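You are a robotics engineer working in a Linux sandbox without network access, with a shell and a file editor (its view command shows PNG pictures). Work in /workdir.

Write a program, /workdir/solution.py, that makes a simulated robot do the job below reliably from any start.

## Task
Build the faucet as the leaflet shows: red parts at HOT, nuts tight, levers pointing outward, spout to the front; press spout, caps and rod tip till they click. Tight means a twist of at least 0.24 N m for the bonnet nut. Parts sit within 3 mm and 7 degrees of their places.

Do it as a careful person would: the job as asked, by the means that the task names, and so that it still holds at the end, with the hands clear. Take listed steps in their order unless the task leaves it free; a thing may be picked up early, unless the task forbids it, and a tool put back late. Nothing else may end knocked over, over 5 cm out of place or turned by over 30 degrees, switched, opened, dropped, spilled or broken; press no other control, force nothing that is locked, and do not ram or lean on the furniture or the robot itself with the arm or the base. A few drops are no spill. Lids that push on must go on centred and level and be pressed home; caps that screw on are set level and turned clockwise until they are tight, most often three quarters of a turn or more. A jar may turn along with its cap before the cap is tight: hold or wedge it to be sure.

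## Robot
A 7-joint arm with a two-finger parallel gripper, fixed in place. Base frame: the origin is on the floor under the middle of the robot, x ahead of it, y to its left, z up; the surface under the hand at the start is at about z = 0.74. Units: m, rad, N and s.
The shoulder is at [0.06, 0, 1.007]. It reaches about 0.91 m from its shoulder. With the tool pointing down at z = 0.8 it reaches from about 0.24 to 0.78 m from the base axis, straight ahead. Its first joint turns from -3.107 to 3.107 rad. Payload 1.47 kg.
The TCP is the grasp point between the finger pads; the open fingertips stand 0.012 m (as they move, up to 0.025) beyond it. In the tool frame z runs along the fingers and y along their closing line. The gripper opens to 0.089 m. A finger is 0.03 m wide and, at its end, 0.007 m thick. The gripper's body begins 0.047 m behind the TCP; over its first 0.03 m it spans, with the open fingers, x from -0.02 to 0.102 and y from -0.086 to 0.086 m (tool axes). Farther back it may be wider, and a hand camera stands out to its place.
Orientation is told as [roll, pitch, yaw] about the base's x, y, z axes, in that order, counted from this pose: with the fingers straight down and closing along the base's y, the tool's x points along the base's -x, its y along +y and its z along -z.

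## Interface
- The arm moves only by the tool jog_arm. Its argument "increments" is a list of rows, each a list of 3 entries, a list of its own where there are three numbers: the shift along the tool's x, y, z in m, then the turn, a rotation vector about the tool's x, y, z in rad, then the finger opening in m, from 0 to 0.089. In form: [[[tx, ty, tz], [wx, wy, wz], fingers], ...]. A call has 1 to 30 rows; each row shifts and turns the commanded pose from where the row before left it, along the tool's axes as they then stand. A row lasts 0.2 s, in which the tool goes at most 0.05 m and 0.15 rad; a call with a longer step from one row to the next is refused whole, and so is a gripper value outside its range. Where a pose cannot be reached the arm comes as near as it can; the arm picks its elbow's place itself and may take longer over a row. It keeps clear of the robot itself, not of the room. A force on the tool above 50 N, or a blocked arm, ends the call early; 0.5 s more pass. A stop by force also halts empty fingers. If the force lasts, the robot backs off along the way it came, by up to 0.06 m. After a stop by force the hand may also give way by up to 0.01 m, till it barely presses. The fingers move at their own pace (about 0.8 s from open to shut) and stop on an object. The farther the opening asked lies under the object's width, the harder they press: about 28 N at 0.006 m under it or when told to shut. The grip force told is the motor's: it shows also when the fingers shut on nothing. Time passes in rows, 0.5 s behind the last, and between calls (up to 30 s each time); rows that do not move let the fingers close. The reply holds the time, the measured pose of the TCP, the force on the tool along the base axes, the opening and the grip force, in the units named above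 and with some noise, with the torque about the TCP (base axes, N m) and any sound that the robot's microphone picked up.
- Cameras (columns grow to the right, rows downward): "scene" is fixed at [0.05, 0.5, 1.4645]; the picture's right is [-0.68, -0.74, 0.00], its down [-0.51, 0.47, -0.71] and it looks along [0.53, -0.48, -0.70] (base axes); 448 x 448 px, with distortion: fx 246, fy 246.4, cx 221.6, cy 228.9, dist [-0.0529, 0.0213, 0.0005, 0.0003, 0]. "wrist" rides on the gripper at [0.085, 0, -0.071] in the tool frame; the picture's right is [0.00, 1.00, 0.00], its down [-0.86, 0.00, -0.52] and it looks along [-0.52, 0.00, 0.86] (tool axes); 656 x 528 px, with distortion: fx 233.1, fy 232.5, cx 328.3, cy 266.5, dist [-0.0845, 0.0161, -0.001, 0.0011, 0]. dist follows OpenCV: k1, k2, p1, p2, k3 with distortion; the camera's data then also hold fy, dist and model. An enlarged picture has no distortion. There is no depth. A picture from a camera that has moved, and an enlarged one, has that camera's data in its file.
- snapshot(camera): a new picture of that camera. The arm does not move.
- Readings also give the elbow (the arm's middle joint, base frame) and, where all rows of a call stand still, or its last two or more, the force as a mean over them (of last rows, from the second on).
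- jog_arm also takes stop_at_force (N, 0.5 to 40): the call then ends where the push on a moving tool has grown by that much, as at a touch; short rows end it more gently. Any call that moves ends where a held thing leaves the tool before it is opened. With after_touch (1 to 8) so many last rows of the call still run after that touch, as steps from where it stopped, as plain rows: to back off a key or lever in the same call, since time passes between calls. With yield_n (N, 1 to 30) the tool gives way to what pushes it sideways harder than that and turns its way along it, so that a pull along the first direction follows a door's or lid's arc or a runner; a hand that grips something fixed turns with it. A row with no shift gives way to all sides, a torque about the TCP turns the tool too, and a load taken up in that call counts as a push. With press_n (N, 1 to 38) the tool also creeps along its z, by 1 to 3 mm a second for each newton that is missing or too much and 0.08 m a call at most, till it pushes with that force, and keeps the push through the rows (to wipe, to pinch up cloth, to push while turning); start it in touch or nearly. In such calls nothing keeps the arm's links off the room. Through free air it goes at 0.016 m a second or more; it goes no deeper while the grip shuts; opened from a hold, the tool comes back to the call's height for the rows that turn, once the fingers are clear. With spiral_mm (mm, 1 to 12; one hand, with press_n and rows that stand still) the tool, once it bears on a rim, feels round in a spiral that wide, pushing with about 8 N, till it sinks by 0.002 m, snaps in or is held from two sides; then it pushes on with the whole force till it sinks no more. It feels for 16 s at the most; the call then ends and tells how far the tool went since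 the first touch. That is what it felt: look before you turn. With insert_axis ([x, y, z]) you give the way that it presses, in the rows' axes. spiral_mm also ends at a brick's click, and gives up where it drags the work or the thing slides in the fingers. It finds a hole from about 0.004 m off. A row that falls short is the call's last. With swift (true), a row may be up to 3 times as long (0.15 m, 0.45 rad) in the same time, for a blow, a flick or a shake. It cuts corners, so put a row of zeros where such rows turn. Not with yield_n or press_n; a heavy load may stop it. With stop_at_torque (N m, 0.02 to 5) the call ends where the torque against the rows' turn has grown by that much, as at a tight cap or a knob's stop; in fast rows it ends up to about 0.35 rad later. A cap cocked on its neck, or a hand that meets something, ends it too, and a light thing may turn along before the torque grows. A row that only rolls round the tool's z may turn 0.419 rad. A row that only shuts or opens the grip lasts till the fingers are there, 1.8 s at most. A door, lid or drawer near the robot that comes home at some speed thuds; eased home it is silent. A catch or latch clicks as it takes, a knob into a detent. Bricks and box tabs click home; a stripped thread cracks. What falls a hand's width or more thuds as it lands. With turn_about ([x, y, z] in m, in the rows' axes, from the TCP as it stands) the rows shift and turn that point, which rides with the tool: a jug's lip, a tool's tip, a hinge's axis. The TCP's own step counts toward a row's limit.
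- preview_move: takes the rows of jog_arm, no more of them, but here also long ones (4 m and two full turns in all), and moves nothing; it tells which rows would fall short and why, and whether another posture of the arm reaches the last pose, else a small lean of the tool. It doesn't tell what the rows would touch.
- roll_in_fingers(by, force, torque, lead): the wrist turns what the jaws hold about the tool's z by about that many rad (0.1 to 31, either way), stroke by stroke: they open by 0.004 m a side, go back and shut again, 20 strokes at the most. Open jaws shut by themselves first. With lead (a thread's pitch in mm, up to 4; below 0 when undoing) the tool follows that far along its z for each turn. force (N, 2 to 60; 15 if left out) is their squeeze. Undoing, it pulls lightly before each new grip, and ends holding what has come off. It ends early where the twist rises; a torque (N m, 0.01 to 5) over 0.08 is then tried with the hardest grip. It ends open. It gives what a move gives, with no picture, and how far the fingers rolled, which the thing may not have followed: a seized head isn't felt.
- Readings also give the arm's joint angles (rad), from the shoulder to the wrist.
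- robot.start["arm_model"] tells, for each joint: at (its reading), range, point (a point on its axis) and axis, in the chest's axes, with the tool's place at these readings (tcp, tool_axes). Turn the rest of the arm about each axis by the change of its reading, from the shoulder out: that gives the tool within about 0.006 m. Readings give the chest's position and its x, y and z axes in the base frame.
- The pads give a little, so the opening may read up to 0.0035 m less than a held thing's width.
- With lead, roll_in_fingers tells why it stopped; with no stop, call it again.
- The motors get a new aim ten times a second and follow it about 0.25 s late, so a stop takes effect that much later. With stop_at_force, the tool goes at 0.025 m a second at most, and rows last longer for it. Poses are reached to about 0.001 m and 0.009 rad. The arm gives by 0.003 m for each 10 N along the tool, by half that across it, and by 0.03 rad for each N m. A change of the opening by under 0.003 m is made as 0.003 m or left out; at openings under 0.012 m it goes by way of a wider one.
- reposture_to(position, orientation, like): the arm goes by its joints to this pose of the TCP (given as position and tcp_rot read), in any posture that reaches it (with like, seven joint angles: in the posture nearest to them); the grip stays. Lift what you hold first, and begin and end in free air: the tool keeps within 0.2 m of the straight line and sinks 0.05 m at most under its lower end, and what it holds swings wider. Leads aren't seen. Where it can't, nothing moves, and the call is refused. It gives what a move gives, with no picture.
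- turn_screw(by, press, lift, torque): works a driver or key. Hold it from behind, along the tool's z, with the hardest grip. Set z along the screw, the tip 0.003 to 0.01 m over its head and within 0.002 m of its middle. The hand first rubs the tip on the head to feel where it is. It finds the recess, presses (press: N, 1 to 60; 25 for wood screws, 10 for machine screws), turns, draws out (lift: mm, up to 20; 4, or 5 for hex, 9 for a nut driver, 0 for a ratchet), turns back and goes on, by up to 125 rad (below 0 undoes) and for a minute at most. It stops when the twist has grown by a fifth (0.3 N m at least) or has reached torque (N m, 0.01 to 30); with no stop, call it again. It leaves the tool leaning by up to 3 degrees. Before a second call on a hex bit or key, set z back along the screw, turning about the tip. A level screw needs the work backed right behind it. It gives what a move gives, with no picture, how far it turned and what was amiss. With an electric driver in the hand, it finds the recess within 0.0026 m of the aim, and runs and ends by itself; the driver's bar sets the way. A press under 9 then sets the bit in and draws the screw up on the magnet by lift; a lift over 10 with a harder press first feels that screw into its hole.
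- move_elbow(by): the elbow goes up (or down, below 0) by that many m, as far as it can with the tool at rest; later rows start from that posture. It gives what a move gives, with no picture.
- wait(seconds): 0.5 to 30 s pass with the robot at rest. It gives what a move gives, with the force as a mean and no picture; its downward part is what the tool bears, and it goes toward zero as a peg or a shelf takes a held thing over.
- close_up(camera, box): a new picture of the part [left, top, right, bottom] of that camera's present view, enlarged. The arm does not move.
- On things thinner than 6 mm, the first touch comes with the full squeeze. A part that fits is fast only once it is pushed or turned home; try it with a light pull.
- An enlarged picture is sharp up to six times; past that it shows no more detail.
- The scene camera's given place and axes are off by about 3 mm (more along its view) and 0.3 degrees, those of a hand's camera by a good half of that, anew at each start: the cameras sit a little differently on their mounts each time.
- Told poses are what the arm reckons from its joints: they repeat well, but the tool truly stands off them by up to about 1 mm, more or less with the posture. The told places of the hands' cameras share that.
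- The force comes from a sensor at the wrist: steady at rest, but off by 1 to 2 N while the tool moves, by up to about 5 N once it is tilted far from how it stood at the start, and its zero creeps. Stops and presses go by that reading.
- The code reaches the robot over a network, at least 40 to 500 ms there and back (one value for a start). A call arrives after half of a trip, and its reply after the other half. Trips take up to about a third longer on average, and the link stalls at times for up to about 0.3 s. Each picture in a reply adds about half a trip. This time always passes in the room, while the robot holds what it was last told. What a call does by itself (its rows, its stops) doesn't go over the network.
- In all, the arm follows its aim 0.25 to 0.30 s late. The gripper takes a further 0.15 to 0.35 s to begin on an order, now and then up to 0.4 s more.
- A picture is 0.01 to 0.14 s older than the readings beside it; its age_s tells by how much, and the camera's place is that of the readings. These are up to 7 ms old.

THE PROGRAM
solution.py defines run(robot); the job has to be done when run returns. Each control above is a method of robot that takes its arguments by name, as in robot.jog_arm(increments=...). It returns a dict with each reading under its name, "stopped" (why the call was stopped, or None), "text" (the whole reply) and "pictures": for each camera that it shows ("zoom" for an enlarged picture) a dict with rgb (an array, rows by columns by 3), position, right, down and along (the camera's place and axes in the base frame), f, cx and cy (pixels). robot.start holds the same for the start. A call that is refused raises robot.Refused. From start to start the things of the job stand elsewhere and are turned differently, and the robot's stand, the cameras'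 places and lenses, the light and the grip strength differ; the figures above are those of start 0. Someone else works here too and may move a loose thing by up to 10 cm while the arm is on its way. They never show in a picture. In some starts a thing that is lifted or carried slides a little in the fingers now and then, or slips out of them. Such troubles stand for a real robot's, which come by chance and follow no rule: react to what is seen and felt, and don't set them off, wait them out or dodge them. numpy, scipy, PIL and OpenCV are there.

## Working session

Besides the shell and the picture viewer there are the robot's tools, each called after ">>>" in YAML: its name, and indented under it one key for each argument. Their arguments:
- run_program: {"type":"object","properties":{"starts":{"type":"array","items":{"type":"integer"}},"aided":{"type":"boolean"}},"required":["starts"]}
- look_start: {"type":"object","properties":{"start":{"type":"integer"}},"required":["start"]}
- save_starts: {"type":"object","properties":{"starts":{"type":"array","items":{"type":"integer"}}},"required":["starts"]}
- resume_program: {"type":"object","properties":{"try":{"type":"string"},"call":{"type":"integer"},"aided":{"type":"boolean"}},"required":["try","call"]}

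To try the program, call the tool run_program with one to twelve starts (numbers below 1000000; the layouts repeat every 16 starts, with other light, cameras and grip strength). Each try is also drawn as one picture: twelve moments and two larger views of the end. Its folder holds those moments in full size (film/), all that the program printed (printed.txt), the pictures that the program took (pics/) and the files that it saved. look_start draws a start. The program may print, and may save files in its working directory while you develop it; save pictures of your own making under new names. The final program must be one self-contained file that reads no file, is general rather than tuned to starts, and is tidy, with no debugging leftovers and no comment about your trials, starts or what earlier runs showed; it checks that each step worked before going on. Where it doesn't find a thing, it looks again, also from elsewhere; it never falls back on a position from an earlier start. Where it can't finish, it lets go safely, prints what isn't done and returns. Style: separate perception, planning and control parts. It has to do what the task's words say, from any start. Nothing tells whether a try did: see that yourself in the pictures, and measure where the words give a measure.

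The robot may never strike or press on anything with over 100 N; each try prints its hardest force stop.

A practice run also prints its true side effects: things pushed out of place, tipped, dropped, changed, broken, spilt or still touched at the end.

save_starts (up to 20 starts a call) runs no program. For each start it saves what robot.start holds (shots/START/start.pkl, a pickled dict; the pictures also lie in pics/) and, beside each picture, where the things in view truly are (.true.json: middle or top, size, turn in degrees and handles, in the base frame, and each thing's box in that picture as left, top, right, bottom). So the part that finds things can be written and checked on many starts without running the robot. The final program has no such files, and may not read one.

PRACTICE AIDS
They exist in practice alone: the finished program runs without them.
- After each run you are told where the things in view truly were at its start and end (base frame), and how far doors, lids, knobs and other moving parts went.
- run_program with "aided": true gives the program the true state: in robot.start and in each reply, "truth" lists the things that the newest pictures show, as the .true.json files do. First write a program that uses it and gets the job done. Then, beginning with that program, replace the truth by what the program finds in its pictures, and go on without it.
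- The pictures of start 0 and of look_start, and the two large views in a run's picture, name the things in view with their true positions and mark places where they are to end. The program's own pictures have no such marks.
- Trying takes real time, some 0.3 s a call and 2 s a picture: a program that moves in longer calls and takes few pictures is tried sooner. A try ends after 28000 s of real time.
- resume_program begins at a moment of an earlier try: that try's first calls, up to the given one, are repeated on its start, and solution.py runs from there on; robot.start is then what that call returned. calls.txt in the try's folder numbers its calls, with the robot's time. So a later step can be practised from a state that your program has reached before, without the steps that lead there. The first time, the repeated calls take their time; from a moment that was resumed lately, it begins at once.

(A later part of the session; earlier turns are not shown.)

```bash
cd /workdir && awk '/STEP ring \(left/,/STEP ring \(stub/' runs/035_start42/log.txt | grep -v "bell s\|spout s" | cut -c1-150 | head -34; ls runs/035_start42/pics | grep png | sed -n 30,48p | tr '\n' ' '; ls runs/035_start40/*take_cart* runs/035_start34/*locate_spout*| tr '\n' ' '
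```

```text
[48|136] STEP ring (left) real 556s
[52|147]   locate ring s=0.79 at [306.5 378.2 748.9] moved [ 0.8 -0.1  0.1] tilt 0.1 yaw 2 err [ 0.5  0.2 -0.1] tilt 0 yaw 60.0
[52|147]   plan cost 0.21 grip-lean 0 lean 0 roll 0.61 at [ 0.   0.  24.5] open 65 (0.8s)
[54|152]   take ring s=0.72 d(tool)=[ 0.4  0.2 -0. ] err [ 0.7  0.6 -0.1] tilt 0 yaw 60.0
[58|160]     grip 50.5 of 51.0 F [0.1 0.2 0.1] 27.5N
[61|164]     heard thud F [0.1, -0.1, 0.2]
[62|168] TROUBLE test drop at [0.355 0.352 0.893] in ['run', 'place', 'insert', 'carry', '_go1']
[68|179]   on_post ring s=0.28 off [-5.   0.4 -1.2] tilt 34 err [57.7  4.9  3.9] tilt 36 yaw 68.0
[80|202] spot [('nut', 1.12, [50, 275]), ('nut', 1.12, [50, -275]), ('red cartridge', 0.7, [50, -200]), ('blue cartridge', 0.74, [50, 200]), ('red cap
[92|264]   locate ring s=0.23 at [365.1 354.1 772.1] moved [0.9 1.6 3.8] tilt 17.1 yaw 1 err [11.   3.2  8.9] tilt 36 yaw 68.0
[104|290] spot [('ring', 0.89, [-171, -114]), ('ring', 0.76, [-99, 323])] missing ['ring']
[116|318] spot [('ring', 0.89, [-171, -114]), ('ring', 0.76, [-99, 323])] missing ['ring']
[128|349] spot [('ring', 0.89, [-171, -114]), ('ring', 0.76, [-99, 323])] missing ['ring']
[140|375] spot [('ring', 0.89, [-171, -114]), ('ring', 0.76, [-99, 323]), ('ring', 0.44, [-41, 137])] missing []
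[144|386]   locate ring s=0.21 at [365.3 358.  770.9] moved [5.2 3.5 1.9] tilt 12.8 yaw 1 err [11.5  5.3  7.8] tilt 36 yaw 68.0
[156|415] spot [('ring', 0.89, [-171, -114]), ('ring', 0.76, [-99, 323])] missing ['ring']
[159|425]     unwound [ 1.08 -0.02  0.11  1.68  0.    1.48  0.  ]
[163|434]   locate ring s=0.22 at [366.6 356.4 770.5] moved [-6.  5. -6.] tilt 6.9 yaw -6 err [13.2  3.9  7.4] tilt 36 yaw 68.0
[175|464] spot [('ring', 0.89, [-171, -114]), ('ring', 0.76, [-99, 323])] missing ['ring']
[179|474]   locate ring s=0.81 at [186.1 444.4 748.5] moved [ 0.  -0.5 -0.7] tilt 0.3 yaw 1 err [ 0.1 -0.6 -0.5] tilt 0 yaw -49.0
[179|474]   plan cost 0.45 grip-lean 0 lean 0 roll -0.23 at [ 0.  0. 26.] open 65 (0.2s)
[181|479]   take ring s=0.77 d(tool)=[ 0.2  0.2 -0. ] err [ 0.4 -0.5 -0.5] tilt 0 yaw -49.0
[184|485]     grip 50.8 of 51.0 F [ 0.1 -0.1  0.2] 27.4N
[188|494]   in_hand ring s=0.71 d(tool)=[ 0.3  0.1 -0.4] r=[0.3 0.3 0.1] err [ 0.   0.2 -0.1] tilt 0 yaw -65.0
[189|494]   insert valve s=0.73 d(tool)=[ 0.1 -0.2  0. ] 
[195|506]     touch [-0.   0.2  2.2] F [0.  0.2 0.4]
[199|512]   check ring s=0.75 d(tool)=[ 0.  -0.3  0.3] r=[-0.  -0.   0.2] err [ 0.4 -0.6  0. ] tilt 0 yaw -64.0
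[199|512] STEP ring (stub) real 1349s
087_zoom.png 090_zoom.png 092_zoom.png 094_zoom.png 097_zoom.png 099_zoom.png 1001_zoom.png 1003_zoom.png 1005_zoom.png 1007_zoom.png 1009_zoom.png 101_zoom.png 104_zoom.png 106_zoom.png 108_zoom.png 111_zoom.png 113_zoom.png 115_zoom.png 118_zoom.png runs/035_start34/o002_locate_spout.jpg runs/035_start34/o007_locate_spout.jpg runs/035_start34/o037_locate_spout.jpg runs/035_start34/o044_locate_spout.jpg runs/035_start34/o072_locate_spout.jpg runs/035_start34/o105_locate_spout.jpg runs/035_start34/o109_locate_spout.jpg runs/035_start34/o110_locate_spout.jpg runs/035_start34/o112_locate_spout.jpg runs/035_start34/o114_locate_spout.jpg runs/035_start34/o116_locate_spout.jpg runs/035_start34/o118_locate_spout.jpg runs/035_start34/o120_locate_spout.jpg runs/035_start34/o123_locate_spout.jpg runs/035_start34/o124_locate_spout.jpg runs/035_start34/o126_locate_spout.jpg runs/035_start34/o128_locate_spout.jpg runs/035_start34/o130_locate_spout.jpg runs/035_start34/o132_locate_spout.jpg runs/035_start34/o134_locate_spout.jpg runs/035_start34/o137_locate_spout.jpg runs/035_start34/o138_locate_spout.jpg runs/035_start34/o140_locate_spout.jpg runs/035_start34/o142_locate_spout.jpg runs/035_start34/o144_locate_spout.jpg runs/035_start34/o146_locate_spout.jpg runs/035_start34/o148_locate_spout.jpg runs/035_start34/o151_locate_spout.jpg runs/035_start34/o152_locate_spout.jpg runs/035_start34/o154_locate_spout.jpg runs/035_start34/o156_locate_spout.jpg runs/035_start34/o158_locate_spout.jpg runs/035_start34/o160_locate_spout.jpg runs/035_start34/o162_locate_spout.jpg runs/035_start34/o165_locate_spout.jpg runs/035_start34/o166_locate_spout.jpg runs/035_start34/o168_locate_spout.jpg runs/035_start34/o170_locate_spout.jpg runs/035_start34/o172_locate_spout.jpg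 runs/035_start34/o174_locate_spout.jpg runs/035_start34/o176_locate_spout.jpg runs/035_start34/o179_locate_spout.jpg runs/035_start34/o180_locate_spout.jpg runs/035_start34/o182_locate_spout.jpg runs/035_start34/o184_locate_spout.jpg runs/035_start34/o186_locate_spout.jpg runs/035_start34/o188_locate_spout.jpg runs/035_start34/o190_locate_spout.jpg runs/035_start40/o019_take_cartridge.jpg runs/035_start40/o024_take_cartridge.jpg runs/035_start40/o031_take_cartridge.jpg runs/035_start40/o037_take_cartridge.jpg runs/035_start40/o043_take_cartridge.jpg runs/035_start40/o049_take_cartridge.jpg runs/035_start40/o056_take_cartridge.jpg runs/035_start40/o062_take_cartridge.jpg 
```

```bash
cd /workdir; wc -l src/*; cat src/a_geometry.py src/a_models.py
```

```text
   182 src/a_geometry.py
   100 src/a_models.py
   193 src/b_vision.py
   208 src/c_perception.py
   202 src/c_search.py
   335 src/d_planning.py
   159 src/e_control.py
   610 src/f_job.py
  1989 total
"""Assembles a three-hole faucet in the order of its leaflet.

The file has five parts: geometry and part models, perception, planning, control, and the job itself.
"""
import itertools
from contextlib import suppress
from dataclasses import dataclass
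from functools import cache, cached_property

import cv2
import numpy as np
from scipy.optimize import least_squares
from scipy.spatial import cKDTree
from scipy.spatial.transform import Rotation

# ======================================================================================================
# Geometry and part models
# ======================================================================================================

MM = 1e-3
DEG = np.pi / 180
X, Y, Z = np.eye(3)


def unit(v):
    return v / (np.linalg.norm(v, axis=-1, keepdims=True) + 1e-12)


def wrap(angle, period=2 * np.pi):
    return (angle + period / 2) % period - period / 2


def turn(rotation_vector):
    return Rotation.from_rotvec(rotation_vector).as_matrix()


def turn_vector(matrix):
    return Rotation.from_matrix(matrix).as_rotvec()


def swing(a, b):
    """Rotation vector of the shortest turn from direction a to direction b."""
    axis = np.cross(a, b)
    if np.linalg.norm(axis) < 1e-9:
        axis = np.cross(a, X if abs(a[0]) < 0.9 else Y) * 1e-9
    return unit(axis / np.linalg.norm(axis)) * np.arctan2(np.linalg.norm(axis), np.dot(a, b))


class Pose:
    """A rigid transform, or a stack of them."""

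    def __init__(self, t=(0, 0, 0), R=None):
        self.t = np.array(t, float)
        self.R = np.eye(3) if R is None else np.array(R, float)

    def __matmul__(self, other):
        return Pose(self(other.t), self.R @ other.R)

    def __call__(self, points):
        return np.asarray(points) @ self.R.T + self.t

    def __getitem__(self, index):
        return Pose(self.t[index], self.R[index])

    def inverse(self):
        return Pose(-self.R.T @ self.t, self.R.T)

    def shifted(self, by):
        return Pose(self.t + by, self.R)

    def turned(self, rotation_vector, about=None):
        about, R = self.t if about is None else about, turn(rotation_vector)
        return Pose(about + R @ (self.t - about), R @ self.R)

    @property
    def axis(self):
        return self.R[..., 2]

    @property
    def tilt(self):
        return np.arccos(np.clip(self.R[2, 2], -1, 1))

    @property
    def yaw(self):
        level = turn(swing(self.axis, Z)) @ self.R
        return np.arctan2(level[1, 0], level[0, 0])


def upright(t, yaw=0.0):
    return Pose(t, turn(Z * yaw))


def lathe(profile, sides=40):
    """Rings of a solid of revolution; the (radius, height) profile in mm has the solid on its left."""
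    r, z = np.array(profile, float).T[:, :, None] * MM
    a = (np.arange(sides) + 0.5) * 2 * np.pi / sides
    return np.stack([r * np.cos(a), r * np.sin(a), z + 0 * a], -1)


def square(profile):
    """Like lathe, for a square section; the profile gives half widths."""
    return lathe([(w * np.sqrt(2), z) for w, z in profile], 4)


def box(x, y, z):
    """Rings of a box with the given extents in mm."""
    low, high = np.array([x, y, z], float).T * MM
    return (low + high) / 2 + square([(0, -1), (1, -1), (1, 1), (0, 1)]) / MM * (high - low) / 2


def tube(path, sides=32):
    """Rings of a tube with a closed far end, along a path of (x, z, radius) in mm."""
    steps = unit(np.diff(np.array(path, float)[:, :2], axis=0))
    headings = np.arctan2(*np.vstack([steps[:1], steps[1:] + steps[:-1], steps[-1:]]).T)
    rings = [Pose([x * MM, 0, z * MM], turn(Y * heading))(lathe([(r, 0)], sides)[0])
             for (x, z, r), heading in zip(path, headings)]
    return np.array([*rings, np.tile(rings[-1].mean(0), (sides, 1))])


class Mesh:
    """A quad mesh joined from stacks of rings; folds sharper than `sharp` show as lines in a picture."""

    def __init__(self, *stacks, sharp=30 * DEG):
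        self.stacks = stacks
        vertices, quads, edges, sides = [], [], [], []
        for rings in stacks:
            corner = sum(map(len, vertices)) + np.arange(rings[..., 0].size).reshape(rings.shape[:2])
            face = sum(map(len, quads)) + np.arange(corner[1:].size).reshape(corner[1:].shape)
            after = np.roll(corner, -1, 1)
            vertices.append(rings.reshape(-1, 3))
            quads.append(np.stack([corner[:-1], after[:-1], after[1:], corner[1:]], -1).reshape(-1, 4))
            edges += [np.stack([corner[1:-1], after[1:-1]], -1), np.stack([corner[:-1], corner[1:]], -1)]
            sides += [np.stack([face[:-1], face[1:]], -1), np.stack([np.roll(face, 1, 1), face], -1)]
            if np.allclose(rings[0], rings[-1]):
                edges.append(np.stack([corner[0], after[0]], -1))
                sides.append(np.stack([face[-1], face[0]], -1))
        self.vertices = np.vstack(vertices)
        self.quads = q = self.vertices[np.vstack(quads)]
        self.edges = self.vertices[np.vstack([e.reshape(-1, 2) for e in edges])]
        self.sides = np.vstack([s.reshape(-1, 2) for s in sides])
        self.normals = unit(np.cross(q[:, 2] - q[:, 0], q[:, 3] - q[:, 1]) / MM ** 2)
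        self.sharp = self.normals[self.sides].prod(1).sum(-1) < np.cos(sharp)
        low, high = self.vertices.min(0), self.vertices.max(0)
        self.centre = (low + high) / 2
        self.radius = np.linalg.norm(self.vertices - self.centre, axis=1).max()

    def faces_toward(self, eye):
        return ((eye - self.quads.mean(1)) * self.normals).sum(-1) > 0

    def hides(self, eye, points):
        """Which points lie behind this mesh as seen from the eye."""
        front = self.faces_toward(eye)
        corners, normals, rays = self.quads[front] - eye, self.normals[front], points - eye
        walls = np.cross(corners, np.roll(corners, -1, 1))
        behind = rays @ normals.T < (corners[:, 0] * normals).sum(-1) - 0.15 * MM
        for k in range(4):
            behind &= rays @ walls[:, k].T <= 0
        return behind.any(1)

    def outline(self, eye, count):
        """Points on the folds and contours that the eye sees, and the lines' directions there."""
        front = self.faces_toward(eye)[self.sides]
        edges = self.edges[front.any(1) & (self.sharp | ~front.all(1))]
        steps = edges[:, 1] - edges[:, 0]
        lengths = np.linalg.norm(np.cross(steps, unit(edges[:, 0] - eye)), axis=1) + 1e-12
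        ends = np.cumsum(lengths)
        marks = (np.arange(count) + 0.5) * ends[-1] / count
        k = np.searchsorted(ends, marks)
        points = edges[k, 1] - steps[k] * ((ends[k] - marks) / lengths[k])[:, None]
        seen = ~self.hides(eye, points)
        return points[seen], unit(steps[k])[seen]

    @cached_property
    def surface(self):
        """Points spread over the surface."""
        points, spacing = [], 3 * MM
        for a, b, c, d in self.quads:
            u, v = (np.linspace(0, 1, 2 + int(np.linalg.norm(side) / spacing))[:, None] for side in (c - d, d - a))
            near, far = a + u * (b - a), d + u * (c - d)
            points.append((near + v[:, None] * (far - near)).reshape(-1, 3))
        points = np.vstack(points)
        return points[np.unique(np.round(points / spacing), axis=0, return_index=True)[1]]


# Parts stand on z = 0 with their axis along z; a lever's handle and the spout's nose point along x.
RING = Mesh(lathe([(20, 0), (25.5, 0), (25.5, 10), (19.9, 10), (19.2, 9.3), (19.2, 0.7), (20, 0)]))
CARTRIDGE = Mesh(lathe([(0, 0), (8.8, 0), (8.8, 26), (5.9, 26), (5.9, 51), (5.1, 51.8), (0, 51.8)], 32),
                 square([(3.7, 51.8), (3.7, 67.4), (0, 67.4)]),
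                 lathe([(2, 67.4), (2, 72), (1.1, 73), (0, 73)], 16),
                 box((-12.7, 12.7), (-3.3, 3.3), (17.8, 21.8)))
NUT = Mesh(lathe([(15, 0), (17.85, 0), (17.85, 17.7), (7.3, 17.7), (6.6, 16.9), (6.6, 14), (15, 14), (15, 0)]))
BELL = Mesh(lathe([(19.5, 0), (22.5, 0), (22.5, 22), (21.6, 28), (13.8, 40.2), (11, 45), (6.7, 45), (6.7, 38),
                   (19.5, 22), (19.5, 0)]), sharp=50 * DEG)
LEVER = Mesh(lathe([(6.2, 0), (11, 0), (11, 16), (6.2, 16)]), square([(6.3, 16), (4.2, 16), (4.2, 0), (6.3, 0)]),
             Pose([0, 0, 7.8 * MM], turn(Y * np.pi / 2))(
                 lathe([(4.2, 10), (6.4, 50.6), (6.4, 58), (3.9, 62), (0, 62)], 24)), sharp=60 * DEG)
CAP = Mesh(lathe([(0, 6), (2.5, 6), (2.5, 0.7), (3.2, 0), (9, 0), (9, 10.2), (5.4, 12), (0, 13)]), sharp=40 * DEG)
ROD = Mesh(lathe([(0, 0), (4, 0), (4, 84), (2, 84), (2, 88.4), (1.3, 89.3), (0, 89.3)], 24))
TIP = Mesh(lathe([(0, 6), (2.3, 6), (2.3, 0.7), (3, 0), (8, 0), (8, 13.1), (4.8, 15), (0, 16)]), sharp=40 * DEG)
SPOUT = Mesh(lathe([(0, 30), (9.5, 30), (9.5, 1.3), (10.8, 0), (22.5, 0), (22.5, 5.2), (16, 14.2), (14.9, 28),
                    (13.9, 52)]),
             tube([(0, 52, 13.8), (0.4, 60, 13.7), (2.9, 67.1, 13.7), (7.4, 73.6, 13.6), (13.5, 80, 13.3),
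                   (21.1, 85.7, 12.8), (29.9, 90.2, 12.3), (39.7, 92.9, 11.9), (50, 93.5, 11.6), (60.5, 91.6, 11.4),
                   (70.6, 87, 11.2), (80, 79.2, 11.1), (88.2, 68.1, 10.9)], 24), sharp=60 * DEG)


def circle(radius, height):
    return lathe([(radius, height)], 10)[0]


def line(start, end):
    return np.linspace(start, end, 8) * MM


@dataclass(eq=False)
class Kind:
    """A kind of part: how many there are, how it looks, and where the fingers may hold it. Sizes are in mm."""
    name: str
    count: int
    mesh: Mesh
    colour: str
    marks: np.ndarray  # points that show this colour
    width: float = 0  # between the fingers
    band: tuple = (0, 0)  # the heights between which the fingers hold it
    falls: tuple = ()  # the tilts about x, in degrees, at which it can lie
    sides: int = 0  # from how many sides it looks alike; 0 for a round part
    holder: object = None  # the kind of thing that it stands in or on at first
    heavy: bool = False  # it swings between the pads unless they span its whole band

    def look(self, lying):
        """The colour and its marks. Upright chrome mirrors the mat, so only a hole in it shows; lying, it shines."""
        return ("chrome", circle(12, 14)) if lying and self.colour == "dark" else (self.colour, self.marks)


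PEG = Kind("peg", 1, Mesh(lathe([(0, 0), (9, 0), (9, 21.1), (8.1, 22), (0, 22)])), "wood", circle(4, 20))
WIDE_CUP = Kind("wide cup", 2, Mesh(lathe([(9.3, 0), (15, 0), (15, 10), (9.3, 10), (9.3, 0)])), "wood", circle(12, 10))
TALL_CUP = Kind("tall cup", 1, Mesh(lathe([(4.5, 0), (11, 0), (11, 23), (4.5, 23), (4.5, 0)])), "wood", circle(8, 23))
KINDS = {kind.name: kind for kind in (
    Kind("nut", 2, NUT, "brass", circle(12, 17), 35.7, (3, 17.7), (90, 180)),
    *(Kind(f"{colour} cartridge", 1, CARTRIDGE, colour, line((0, 0, 16), (0, 0, 44)), 7.4, (53.5, 67), (90,), 2,
           WIDE_CUP) for colour in ("red", "blue")),
    *(Kind(f"{colour} cap", 1, CAP, colour, circle(4, 8), 18, (2, 10.2), (90, 180)) for colour in ("red", "blue")),
    Kind("ring", 3, RING, "black", circle(22.3, 9), 51, (2, 10)),
    Kind("lever", 2, LEVER, "brass", line((15, 0, 9), (57, 0, 9)), 23.6, (2.5, 16), (90,), 1),
    Kind("tip", 1, TIP, "brass", circle(4, 10), 16, (2, 13.1), (90, 180)),
    Kind("rod", 1, ROD, "chrome", line((0, 0, 5), (0, 0, 88)), 8, (62, 84), (90,), 0, TALL_CUP),
    Kind("spout", 1, SPOUT, "chrome", SPOUT.stacks[1][1:-1].mean(1), 28.8, (35, 56), (96, -96), 1, PEG, True),
    Kind("bell", 2, BELL, "dark", circle(3, 45), 45, (6, 22), (90, 122, 180)))}

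# The deck's frame lies on the mat under the spout's stub, with x to the rear.
SLAB = Mesh(box((-52, 52), (-145, 145), (0, 20)))
FLANGE = [(0, 20), (18.5, 20), (18.5, 22.7), (17.3, 24)]
VALVE = Mesh(lathe(FLANGE + [(14, 24), (14, 46), (10.5, 46), (9.5, 44.9), (9.5, 24), (0, 24)]))
STUB = Mesh(lathe(FLANGE + [(9, 24), (9, 54.5), (7.5, 56), (0, 56)]))
GUIDE = Mesh(lathe([(0, 20), (8, 20), (8, 42), (5.6, 42), (4.6, 40.8), (4.6, 24), (0, 24)]))
FITTINGS = {"left": (VALVE, Pose([0, 102 * MM, 0])), "right": (VALVE, Pose([0, -102 * MM, 0])),
            "stub": (STUB, Pose()), "guide": (GUIDE, Pose([37 * MM, 0, 0]))}
DECK = Mesh(*SLAB.stacks, *(pose(rings) for mesh, pose in FITTINGS.values() for rings in mesh.stacks))
SLAB_TOP = 20 * MM
DECK_BLOCKS = np.array([(52, 145, 20), (64, 30, 14), (30, 157, 14)]) * MM  # slab and cleats: half sizes and heights
BOARD_FACE = Pose([0, 0, 5 * MM], turn(Y * 29 * DEG))  # the leaflet leans on a board behind the mat
BOARD = Mesh(BOARD_FACE(box((0, 2), (-210, 210), (0, 297))))
TABLE_HEIGHT = 0.74
MAT_THICKNESS = 9 * MM

WIDEST = 0.089


def fingertips(opening):
    """How far the fingertips stand beyond the TCP: the fingers swing on links 55 mm long."""
    return np.sqrt(0.055 ** 2 - (opening / 2 - 0.009) ** 2) - 0.030


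def hand_boxes(opening):
    """The hand as boxes (x, y and z extents in mm) in the tool frame; fingers first."""
    gap, tip = opening / 2 / MM, fingertips(opening) / MM
    finger = [((-15, 15), (gap, gap + 7), (tip - 18, tip)), ((-15, 15), (gap, gap + 14), (tip - 40, tip - 16)),
              ((-15, 15), (gap + 3, gap + 27), (tip - 56, tip - 32)), ((-15, 15), (gap, gap + 42), (-85, tip - 52))]
    return np.array(finger + [(x, (-y[1], -y[0]), z) for x, y, z in finger] + [
        ((-21, 21), (-55, 55), (-80, -47)), ((-38, 38), (-58, 58), (-160, -80)), ((-62, -20), (-22, 22), (-140, -85)),
        ((66, 102), (-16, 16), (-92, -47)), ((20, 80), (-10, 10), (-135, -75)), ((-50, 50), (-50, 50), (-205, -160)),
        ((-110, 110), (-110, 110), (-290, -205))])
```

```bash
cd /workdir; cat src/b_vision.py src/c_perception.py
```

```text
# ======================================================================================================
# Perception: pictures and model fitting
# ======================================================================================================

def told_pose(picture):
    axes = np.transpose([picture["right"], picture["down"], picture["along"]])
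    return Pose(picture["position"], Rotation.from_matrix(axes).as_matrix())


class View:
    """An undistorted picture with the pose of its camera and the meshes that may block the sight."""

    def __init__(self, rgb, f, centre, camera, blockers=()):
        self.rgb, self.f, self.centre, self.camera, self.blockers = rgb, f, np.array(centre), camera, list(blockers)
        self.size, self.copies = np.array(rgb.shape[1::-1]), {}
        tone = cv2.GaussianBlur(np.sqrt(rgb.astype(np.float32) / 255 + 0.02), (0, 0), 1.0)
        self.gradients = [cv2.Sobel(tone, -1, *order, ksize=3) / 8 for order in ((1, 0), (0, 1))]
        grain = np.percentile(np.linalg.norm(self.gradients[0], axis=-1), 25)
        self.faint = 0.003 + 2 * min(grain, 0.002)

    @classmethod
    def of(cls, picture, camera=None, blockers=()):
        rgb, f, cx, cy = (picture[key] for key in ("rgb", "f", "cx", "cy"))
        if picture.get("dist") is not None:
            lens = [np.array([[f, 0, cx], [0, fy, cy], [0, 0, 1]]) for fy in (picture.get("fy", f), f)]
            rgb = cv2.undistort(rgb, lens[0], np.array(picture["dist"], float), None, lens[1])
        return cls(rgb, f, (cx, cy), camera or told_pose(picture), blockers)

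    def coarse(self, point, pixel):
        """The same view with pixels of the given size at a point."""
        factor = max(round(2 * pixel / self.pixel_size(point)) / 2, 1)
        if factor == 1:
            return self
        if factor not in self.copies:
            rgb = cv2.resize(self.rgb, None, fx=1 / factor, fy=1 / factor, interpolation=cv2.INTER_AREA)
            centre = (self.centre + 0.5) / factor - 0.5
            self.copies[factor] = View(rgb, self.f / factor, centre, self.camera, self.blockers)
        return self.copies[factor]

    def colours(self, points):
        """The picture's colours at a grid of points; black outside of it."""
        return cv2.remap(self.rgb, self.project(points).astype(np.float32), None, cv2.INTER_LINEAR)

    def project(self, points):
        local = (points - self.camera.t) @ self.camera.R
        return self.centre + self.f * local[..., :2] / np.maximum(local[..., 2:], 1e-3)

    def on_level(self, pixels, height):
        """Where the rays through the pixels meet a level plane."""
        flat = (np.asarray(pixels, float) - self.centre) / self.f
        rays = np.concatenate([flat, np.ones_like(flat[..., :1])], -1) @ self.camera.R.T
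        return self.camera.t + rays * (height - self.camera.t[2]) / np.minimum(rays[..., 2:], -1e-3)

    def pixel_size(self, point):
        return (point - self.camera.t) @ self.camera.axis / self.f

    def shows(self, points, margin=3):
        pixels = self.project(points)
        return ((pixels > margin) & (pixels < self.size - 1 - margin)).all(-1)

    def unblocked(self, points, margin=3):
        free = self.shows(points, margin)
        for mesh, pose in self.blockers:
            back = pose.inverse()
            free[free] = ~mesh.hides(back(self.camera.t), back(points[free]))
        return free

    def silhouette(self, things):
        """The pixels that the things cover, and a few around them."""
        mask = np.zeros(self.rgb.shape[:2], np.uint8)
        for mesh, pose in things:
            for quad in np.clip(self.project(pose(mesh.quads)), -1e4, 1e4).astype(np.int32):
                cv2.fillConvexPoly(mask, quad, 1)
        return cv2.dilate(mask, np.ones((7, 7))) > 0

    def outline(self, mesh, pose, count, margin=3):
        """The visible outline: its points in the mesh's frame, their pixels and the normals in the picture."""
        points, directions = mesh.outline(pose.inverse()(self.camera.t), count)
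        free = self.unblocked(pose(points), margin)
        points, directions = points[free], directions[free]
        pixels = self.project(pose(points))
        along = unit(self.project(pose(points + 0.1 * MM * directions)) - pixels)
        return points, pixels, along[:, ::-1] * [-1, 1]

    def edge_strength(self, pixels, normals):
        """How strongly the picture shows an edge across the normals, at pixels of shape (points, samples, 2)."""
        along = normals[:, None, ::-1] * [1, -1]
        gx, gy = (sum(cv2.remap(g, (pixels + k * along).astype(np.float32), None, cv2.INTER_LINEAR)
                      for k in (-2, 0, 2)) / 3 for g in self.gradients)
        nx, ny = normals.T[:, :, None, None]
        return np.maximum(np.linalg.norm(gx * nx + gy * ny, axis=-1) - np.linalg.norm(gy * nx - gx * ny, axis=-1), 0)

    def edges_near(self, pixels, normals, reach):
        """Offsets along the normals, and weights, of the three clearest edges within reach of each pixel."""
        offsets = np.arange(-reach - 1, reach + 1.5)
        g = self.edge_strength(pixels[:, None] + offsets[:, None] * normals[:, None], normals)
        before, here, after = g[:, :-2], g[:, 1:-1], g[:, 2:]
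        peaks = here * ((here >= before) & (here > after) & (here > self.faint / 2))
        exact = offsets[1:-1] + np.clip((before - after) / 2 / np.minimum(before - 2 * here + after, -1e-9), -1, 1)
        best = np.argsort(-peaks, axis=1)[:, :3]
        peaks = np.take_along_axis(peaks, best, 1)
        return np.take_along_axis(exact, best, 1), peaks / (peaks + self.faint)

    @cached_property
    def evidence(self):
        """For each of twelve directions, how clearly (in per cent) an edge with that normal passes each pixel."""
        (gx, gy), layers = self.gradients, []
        for angle in np.arange(12) * np.pi / 12:
            c, s = np.float32([np.cos(angle), np.sin(angle)])
            edge = np.linalg.norm(gx * c + gy * s, axis=-1) - 1.5 * np.linalg.norm(gy * c - gx * s, axis=-1)
            edge = np.maximum(edge - self.faint / 2, 0)
            edge = cv2.GaussianBlur(edge / (edge + 2 * self.faint), (0, 0), 0.8)
            layers.append(np.round(100 * edge - 60 * cv2.blur(edge, (17, 17))).astype(np.int8))
        return np.pad(np.array(layers)[:, 1:-1, 1:-1], ((0, 0), (1, 1), (1, 1)))

    def match(self, mesh, pose, shifts, count=90):
        """How well the outline lies on edges, for each of the shifts of the pose."""
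        points, _, normals = self.outline(mesh, pose, count, margin=-self.size.max())
        if len(points) < count / 4:
            return np.zeros(len(shifts))
        layers = np.round(np.arctan2(normals[:, 1], normals[:, 0]) * 12 / np.pi).astype(int) % 12
        pixels = np.clip(np.round(self.project(pose(points) + shifts[:, None])).astype(int), 0, self.size - 1)
        return self.evidence[layers, pixels[..., 1], pixels[..., 0]].mean(1) / 100


def disc(radius, step):
    """Level shifts that fill a disc."""
    steps = np.arange(-int(radius / step), int(radius / step) + 1) * step
    shifts = np.array([(x, y, 0) for x in steps for y in steps])
    return shifts[np.linalg.norm(shifts, axis=1) <= radius]


def search(views, mesh, poses, shifts):
    """Slides each pose over the shifts. Returns each one's best place with its score, the best first."""
    found = []
    for pose in poses:
        scores = np.mean([view.match(mesh, pose, shifts) for view in views], 0)
        found.append((scores.max(), pose.shifted(shifts[scores.argmax()])))
    return sorted(found, key=lambda item: -item[0])


@dataclass
class Trace:
    """Outline points of a model paired with the edges found beside them in one view."""
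    view: View
    points: np.ndarray
    pixels: np.ndarray
    normals: np.ndarray
    offsets: np.ndarray
    weights: np.ndarray

    def misses(self, pixels, tolerance):
        """Distance in pixels from each point to its likeliest edge, and the weight that pair deserves."""
        gaps = ((pixels - self.pixels) * self.normals).sum(-1)[:, None] - self.offsets
        weights = self.weights * np.exp(-0.5 * (gaps / tolerance) ** 2)
        rows, best = np.arange(len(gaps)), weights.argmax(1)
        return gaps[rows, best], weights[rows, best]


def trace(view, mesh, pose, reach, count=500):
    points, pixels, normals = view.outline(mesh, pose, count)
    if len(points) < 10:
        return None
    return Trace(view, points, pixels, normals, *view.edges_near(pixels, normals, reach))


def refine(views, mesh, pose, spread, frame=np.eye(3), reaches=(10, 5, 3), expected=None):
    """Fits a pose to the edges in the views. `spread` tells how far it may shift along and turn about the
    axes of `frame` from the expected pose. Returns the pose and the share of the outline that was found."""
    expected = expected or pose
    pivot, prior = mesh.centre, np.diag(1 / np.maximum(spread, 1e-7) ** 2)
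    traces = []
    for reach in reaches:
        traces = [t for t in (trace(view, mesh, pose, reach) for view in views) if t]
        for tolerance in np.geomspace(reach * 0.7, max(reach * 0.25, 0.8), 5):
            off = np.r_[(pose(pivot) - expected(pivot)) @ frame, turn_vector(pose.R @ expected.R.T) @ frame]
            normal, pull = prior.copy(), prior @ off
            for t in traces:
                world, camera = pose(t.points), t.view.camera
                pixels = t.view.project(world)
                gaps, weights = t.misses(pixels, tolerance)
                slant = ((pixels - t.view.centre) * t.normals).sum(-1)
                push = np.c_[t.view.f * t.normals, -slant] @ camera.R.T / ((world - camera.t) @ camera.axis)[:, None]
                jacobian = np.c_[push @ frame, np.cross(world - pose(pivot), push) @ frame]
                weights = weights * 0.25 / tolerance ** 2
                normal += jacobian.T @ (jacobian * weights[:, None])
                pull += jacobian.T @ (gaps * weights)
            step = -np.linalg.solve(normal, pull)
            pose = pose.turned(frame @ step[3:], pose(pivot)).shifted(frame @ step[:3])
    found = [t.misses(t.view.project(pose(t.points)), 1.5)[1] for t in traces]
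    return pose, float(np.concatenate(found).mean()) if found else 0.0


# ======================================================================================================
# Perception: the mat, the deck and the loose parts
# ======================================================================================================

def grid(frame, xs, ys):
    """Points on a frame's level plane, with x running down the rows."""
    x, y = np.meshgrid(xs, ys, indexing="ij")
    return frame(np.stack([x, y, 0 * x], -1))


def tints(rgb):
    """The log ratios of red and of blue to green, and the brightness."""
    r, g, b = np.moveaxis(np.log(rgb.astype(np.float32) + 6), -1, 0)
    return np.stack([r - g, b - g, rgb.max(-1) / 255], -1)


def largest_blob(mask):
    count, labels, stats, _ = cv2.connectedComponentsWithStats(mask.astype(np.uint8))
    return labels == 1 + stats[1:, cv2.CC_STAT_AREA].argmax() if count > 1 else mask > 0


def opened(mask, size):
    return cv2.morphologyEx(mask.astype(np.uint8), cv2.MORPH_OPEN, np.ones((size, size))) > 0


def rectangle_around(points):
    """The frame and half sizes of the tightest level rectangle; its x runs across it, away from the robot."""
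    centre, sizes, angle = cv2.minAreaRect(points[:, :2].astype(np.float32))
    yaw = angle * DEG + np.pi / 2 * (sizes[0] > sizes[1])
    yaw = azimuth(centre) + wrap(yaw - azimuth(centre), np.pi)
    return upright([*centre, points[0, 2]], yaw), np.sort(sizes) / 2


def beyond_edges(frame, half, points):
    """How far points lie outside a level rectangle, along its x and along its y."""
    return abs(frame.inverse()(points)[..., :2]) - half


@dataclass
class Mat:
    """The teal mat: its frame and half sizes, its own and the table's tints as the camera shows them, and the
    deck on it with a picture of its bare top."""
    frame: Pose
    half: np.ndarray
    tint: np.ndarray
    table_tint: np.ndarray = None
    deck: Pose = None
    bare_deck: View = None

    def covers(self, points, margin=0.0):
        return beyond_edges(self.frame, self.half, points).max(-1) < margin

    def height_at(self, points):
        """The height of the table, the mat or the deck."""
        on_deck = beyond_edges(self.deck, DECK_BLOCKS[:, :2], points[..., None, :]).max(-1) < 0
        return self.frame.t[2] - MAT_THICKNESS * ~self.covers(points) + (on_deck * DECK_BLOCKS[:, 2]).max(-1)

    def rest(self, mesh, pose):
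        """The pose raised or lowered until the part just touches the ground."""
        points = pose(mesh.surface)
        return pose.shifted(Z * (self.height_at(points) - points[:, 2]).max())

    def hover(self, mesh, pose):
        """How far a pose is from one in which the part could rest: it needs ground on all sides of its middle."""
        points = pose(mesh.surface)
        gaps = points[:, 2] - self.height_at(points)
        sides = (points - points.mean(0)) @ unit(circle(1, 0)).T > -mesh.radius / 4
        return max(-gaps.min(), *(gaps[side].min() for side in sides.T))

    def nearest_edge(self, point):
        """The outward direction at the nearest edge of the mat or the deck, and how far off that edge is."""
        frame, half = min((self.frame, self.half), (self.deck, DECK_BLOCKS[0, :2]),
                          key=lambda top: abs(beyond_edges(*top, point).max()))
        beyond = beyond_edges(frame, half, point)
        outward = frame.R[:, beyond.argmax()]
        return outward * np.sign((point - frame.t) @ outward), abs(beyond.max())

    def hides_deck(self, view):
        """Where a picture shows something else than the grain of the deck's top."""
        points = view.on_level(np.indices(view.size).T, self.deck.t[2] + SLAB_TOP)
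        on_top = beyond_edges(self.deck, DECK_BLOCKS[0, :2], points).max(-1) < -2 * MM
        if not on_top.any():
            return on_top

        def mean(image, size):
            return cv2.GaussianBlur(image, (0, 0), size / max(view.pixel_size(self.deck.t), 0.3 * MM))

        now, before = (np.log(np.float32(rgb).mean(-1) + 6) for rgb in (view.rgb, self.bare_deck.colours(points)))
        now, before = (mean(image, 0.7 * MM) - mean(image, 3 * MM) for image in (now, before))
        return on_top & (mean(now * before, 2 * MM) + 3e-4 < 0.25 * mean(now ** 2 + before ** 2, 2 * MM))

    def shown_by(self, rgb):
        red, blue, light = np.moveaxis(tints(rgb) - [*self.tint[:2], 0], -1, 0)
        return (abs(red) < 0.07) & (abs(blue) < 0.12) & (light > 0.15)


def find_mat(view, height):
    """The mat is the greenest large area in the picture. Returns None if there is none."""
    cell = 0.003
    points = grid(Pose([0, 0, height]), np.arange(-0.6, 1.2, cell), np.arange(-1.1, 1.1, cell))
    rgb = cv2.medianBlur(view.colours(points), 5)
    lit = tints(rgb)[rgb.max(-1) > 55]
    greenest = lit[np.argsort(lit[:, 0])[:int(0.15 / cell ** 2)]]
    mat = Mat(Pose(), np.zeros(2), np.median(greenest, 0))
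    area = largest_blob(opened(mat.shown_by(rgb), 7))
    if area.sum() * cell ** 2 < 0.1:
        return None
    return Mat(*rectangle_around(points[area]), np.median(tints(rgb[area]), 0))


def trim_mat(views, mat, deck):
    """The mat with its edges measured in close pictures; they run along those of the deck."""
    steps = np.arange(-0.35, 0.25, MM), np.arange(-0.55, 0.55, MM)
    points = grid(deck, *steps)
    colours = np.array([view.colours(points) for view in views])
    area = np.any([mat.shown_by(rgb) for rgb in colours], 0)
    shares = area.mean(1), area.mean(0)
    ends = np.array([step[share > share.max() / 3][[0, -1]] for step, share in zip(steps, shares)])
    mat = Mat(deck @ Pose([*ends.mean(1), 0]), np.diff(ends)[:, 0] / 2 + MM, mat.tint)
    beside = colours[:, mat.covers(points, 0.03) & ~mat.covers(points, 0.01)]
    mat.table_tint, mat.deck = np.median(tints(beside[beside.any(-1)]), 0), deck
    mat.bare_deck = max(views, key=lambda view: view.shows(deck(SLAB.surface)).sum())
    return mat


def find_slab(view, mat):
    """The deck's rough pose: it is the one big thing on the mat. Returns None if there is none of its size."""
    points = grid(mat.frame.shifted(Z * 20 * MM), *(np.arange(0.02 - h, h - 0.02, 0.002) for h in mat.half))
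    other = ~opened(mat.shown_by(cv2.medianBlur(view.colours(points), 3)), 5) & view.shows(points)
    other = largest_blob(opened(other, 35))
    if other.any():
        frame, size = rectangle_around(points[other])
        if np.allclose(size, SLAB.vertices.max(0)[:2], atol=0.025):
            return frame.shifted(-Z * 20 * MM)
    return None


def fit_deck(view, rough):
    """Refines the deck's rough pose in a picture of all of it."""
    poses = [rough.turned(Z * angle) for angle in np.arange(-6, 6.1, 1.5) * DEG]
    pose = search([view.coarse(rough.t, 1.2 * MM)], DECK, poses, disc(0.035, 2 * MM))[0][1]
    return refine([view], DECK, pose, [0.01, 0.01, 0, 0, 0, 0.03], reaches=(8, 5, 3))


def find_board(views, deck):
    """The foot of the leaflet's board. If it does not show clearly, places that span all the room behind the mat."""
    nearest = deck @ Pose([0.118, 0, -MAT_THICKNESS])
    poses = [nearest @ upright([0.21 * abs(np.sin(yaw)), 0, 0], yaw) for yaw in np.arange(-24, 25) * DEG]
    shifts = grid(Pose(R=deck.R), np.arange(0, 0.1, 3 * MM), np.arange(-0.13, 0.13, 3 * MM)).reshape(-1, 3)
    pose, score = best(refine(views, BOARD, pose, [0.003, 0.003, 0, 0, 0, 0.01], reaches=(3, 3))
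                       for _, pose in search(views, BOARD, poses, shifts)[:3])
    return [pose] if score > 0.45 else [nearest @ Pose([0, aside, 0]) for aside in (-0.12, 0.12)]


def red_side(view, deck):
    """Which valve the red label stands at, and which the blue. Returns None if the labels do not show."""
    redness = []
    for side in (1, -1):
        red, blue, _ = np.moveaxis(tints(view.colours(grid(
            deck.shifted(Z * SLAB_TOP), np.arange(-50, 50) * MM, side * np.arange(50, 140) * MM))), -1, 0)
        redness.append(opened((red > 0.6) & (blue > -0.25), 2).sum() - opened((red < -0.2) & (blue > 0.3), 2).sum())
    if redness[0] * redness[1] >= 0:
        return None
    return ("left", "right") if redness[0] > 0 else ("right", "left")


def calibrate(sightings, mount, deck, deck_height):
    """Finds the camera's true mount and the deck's pose from sightings of the fittings: each holds the hand's
    pose, a point in the deck's frame and that point as the camera saw it."""
    def unpack(p):
        return mount @ Pose(p[:3], turn(p[3:6])), deck.shifted(p[6:9]).turned(Z * p[9])

    def residuals(p):
        camera, frame = unpack(p)
        found = np.array([(hand @ camera).inverse()(frame(point)) for hand, point, _ in sightings])
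        seen = np.array([seen for _, _, seen in sightings])
        across, along = found - seen * found[:, 2:] / seen[:, 2:], found[:, 2] / seen[:, 2] - 1
        return np.r_[across[:, :2].ravel() / (0.3 * MM), along / 0.003, p[:3] / (3 * MM), p[3:6] / 0.005,
                     (frame.t[2] - deck_height) / (0.3 * MM)]

    return unpack(least_squares(residuals, np.zeros(10), loss="soft_l1", x_scale=MM).x)


class Eye:
    """The hand's camera."""

    def __init__(self, robot, arm):
        self.robot, self.arm = robot, arm
        self.lens = robot.snapshot(camera="wrist")["pictures"]["wrist"]
        self.mount = arm.pose.inverse() @ told_pose(self.lens)

    def wide(self):
        return View.of(self.robot.snapshot(camera="wrist")["pictures"]["wrist"], self.arm.pose @ self.mount)

    def look(self, point, radius, blockers=()):
        """An enlarged picture of a ball around a point."""
        camera, lens = self.arm.pose @ self.mount, self.lens
        local = camera.inverse()(point)
        slope = local[:2] / local[2]
        bent = slope * np.polyval([lens["dist"][1], lens["dist"][0], 1], slope @ slope)
        size = np.array(lens["rgb"].shape[1::-1])
        half = size / size[1] * np.clip(radius * lens["f"] / local[2], size[1] / 12, size[1] / 2 - 1)
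        middle = np.clip(lens["f"] * bent + [lens["cx"], lens["cy"]], half, size - 1 - half)
        reply = self.robot.close_up(camera="wrist", box=[int(v) for v in (*(middle - half), *(middle + half))])
        hand = Mesh(*(box(*extents) for extents in hand_boxes(self.arm.width)[:9]))
        return View.of(reply["pictures"]["zoom"], camera, [(hand, self.arm.pose), *blockers])
```

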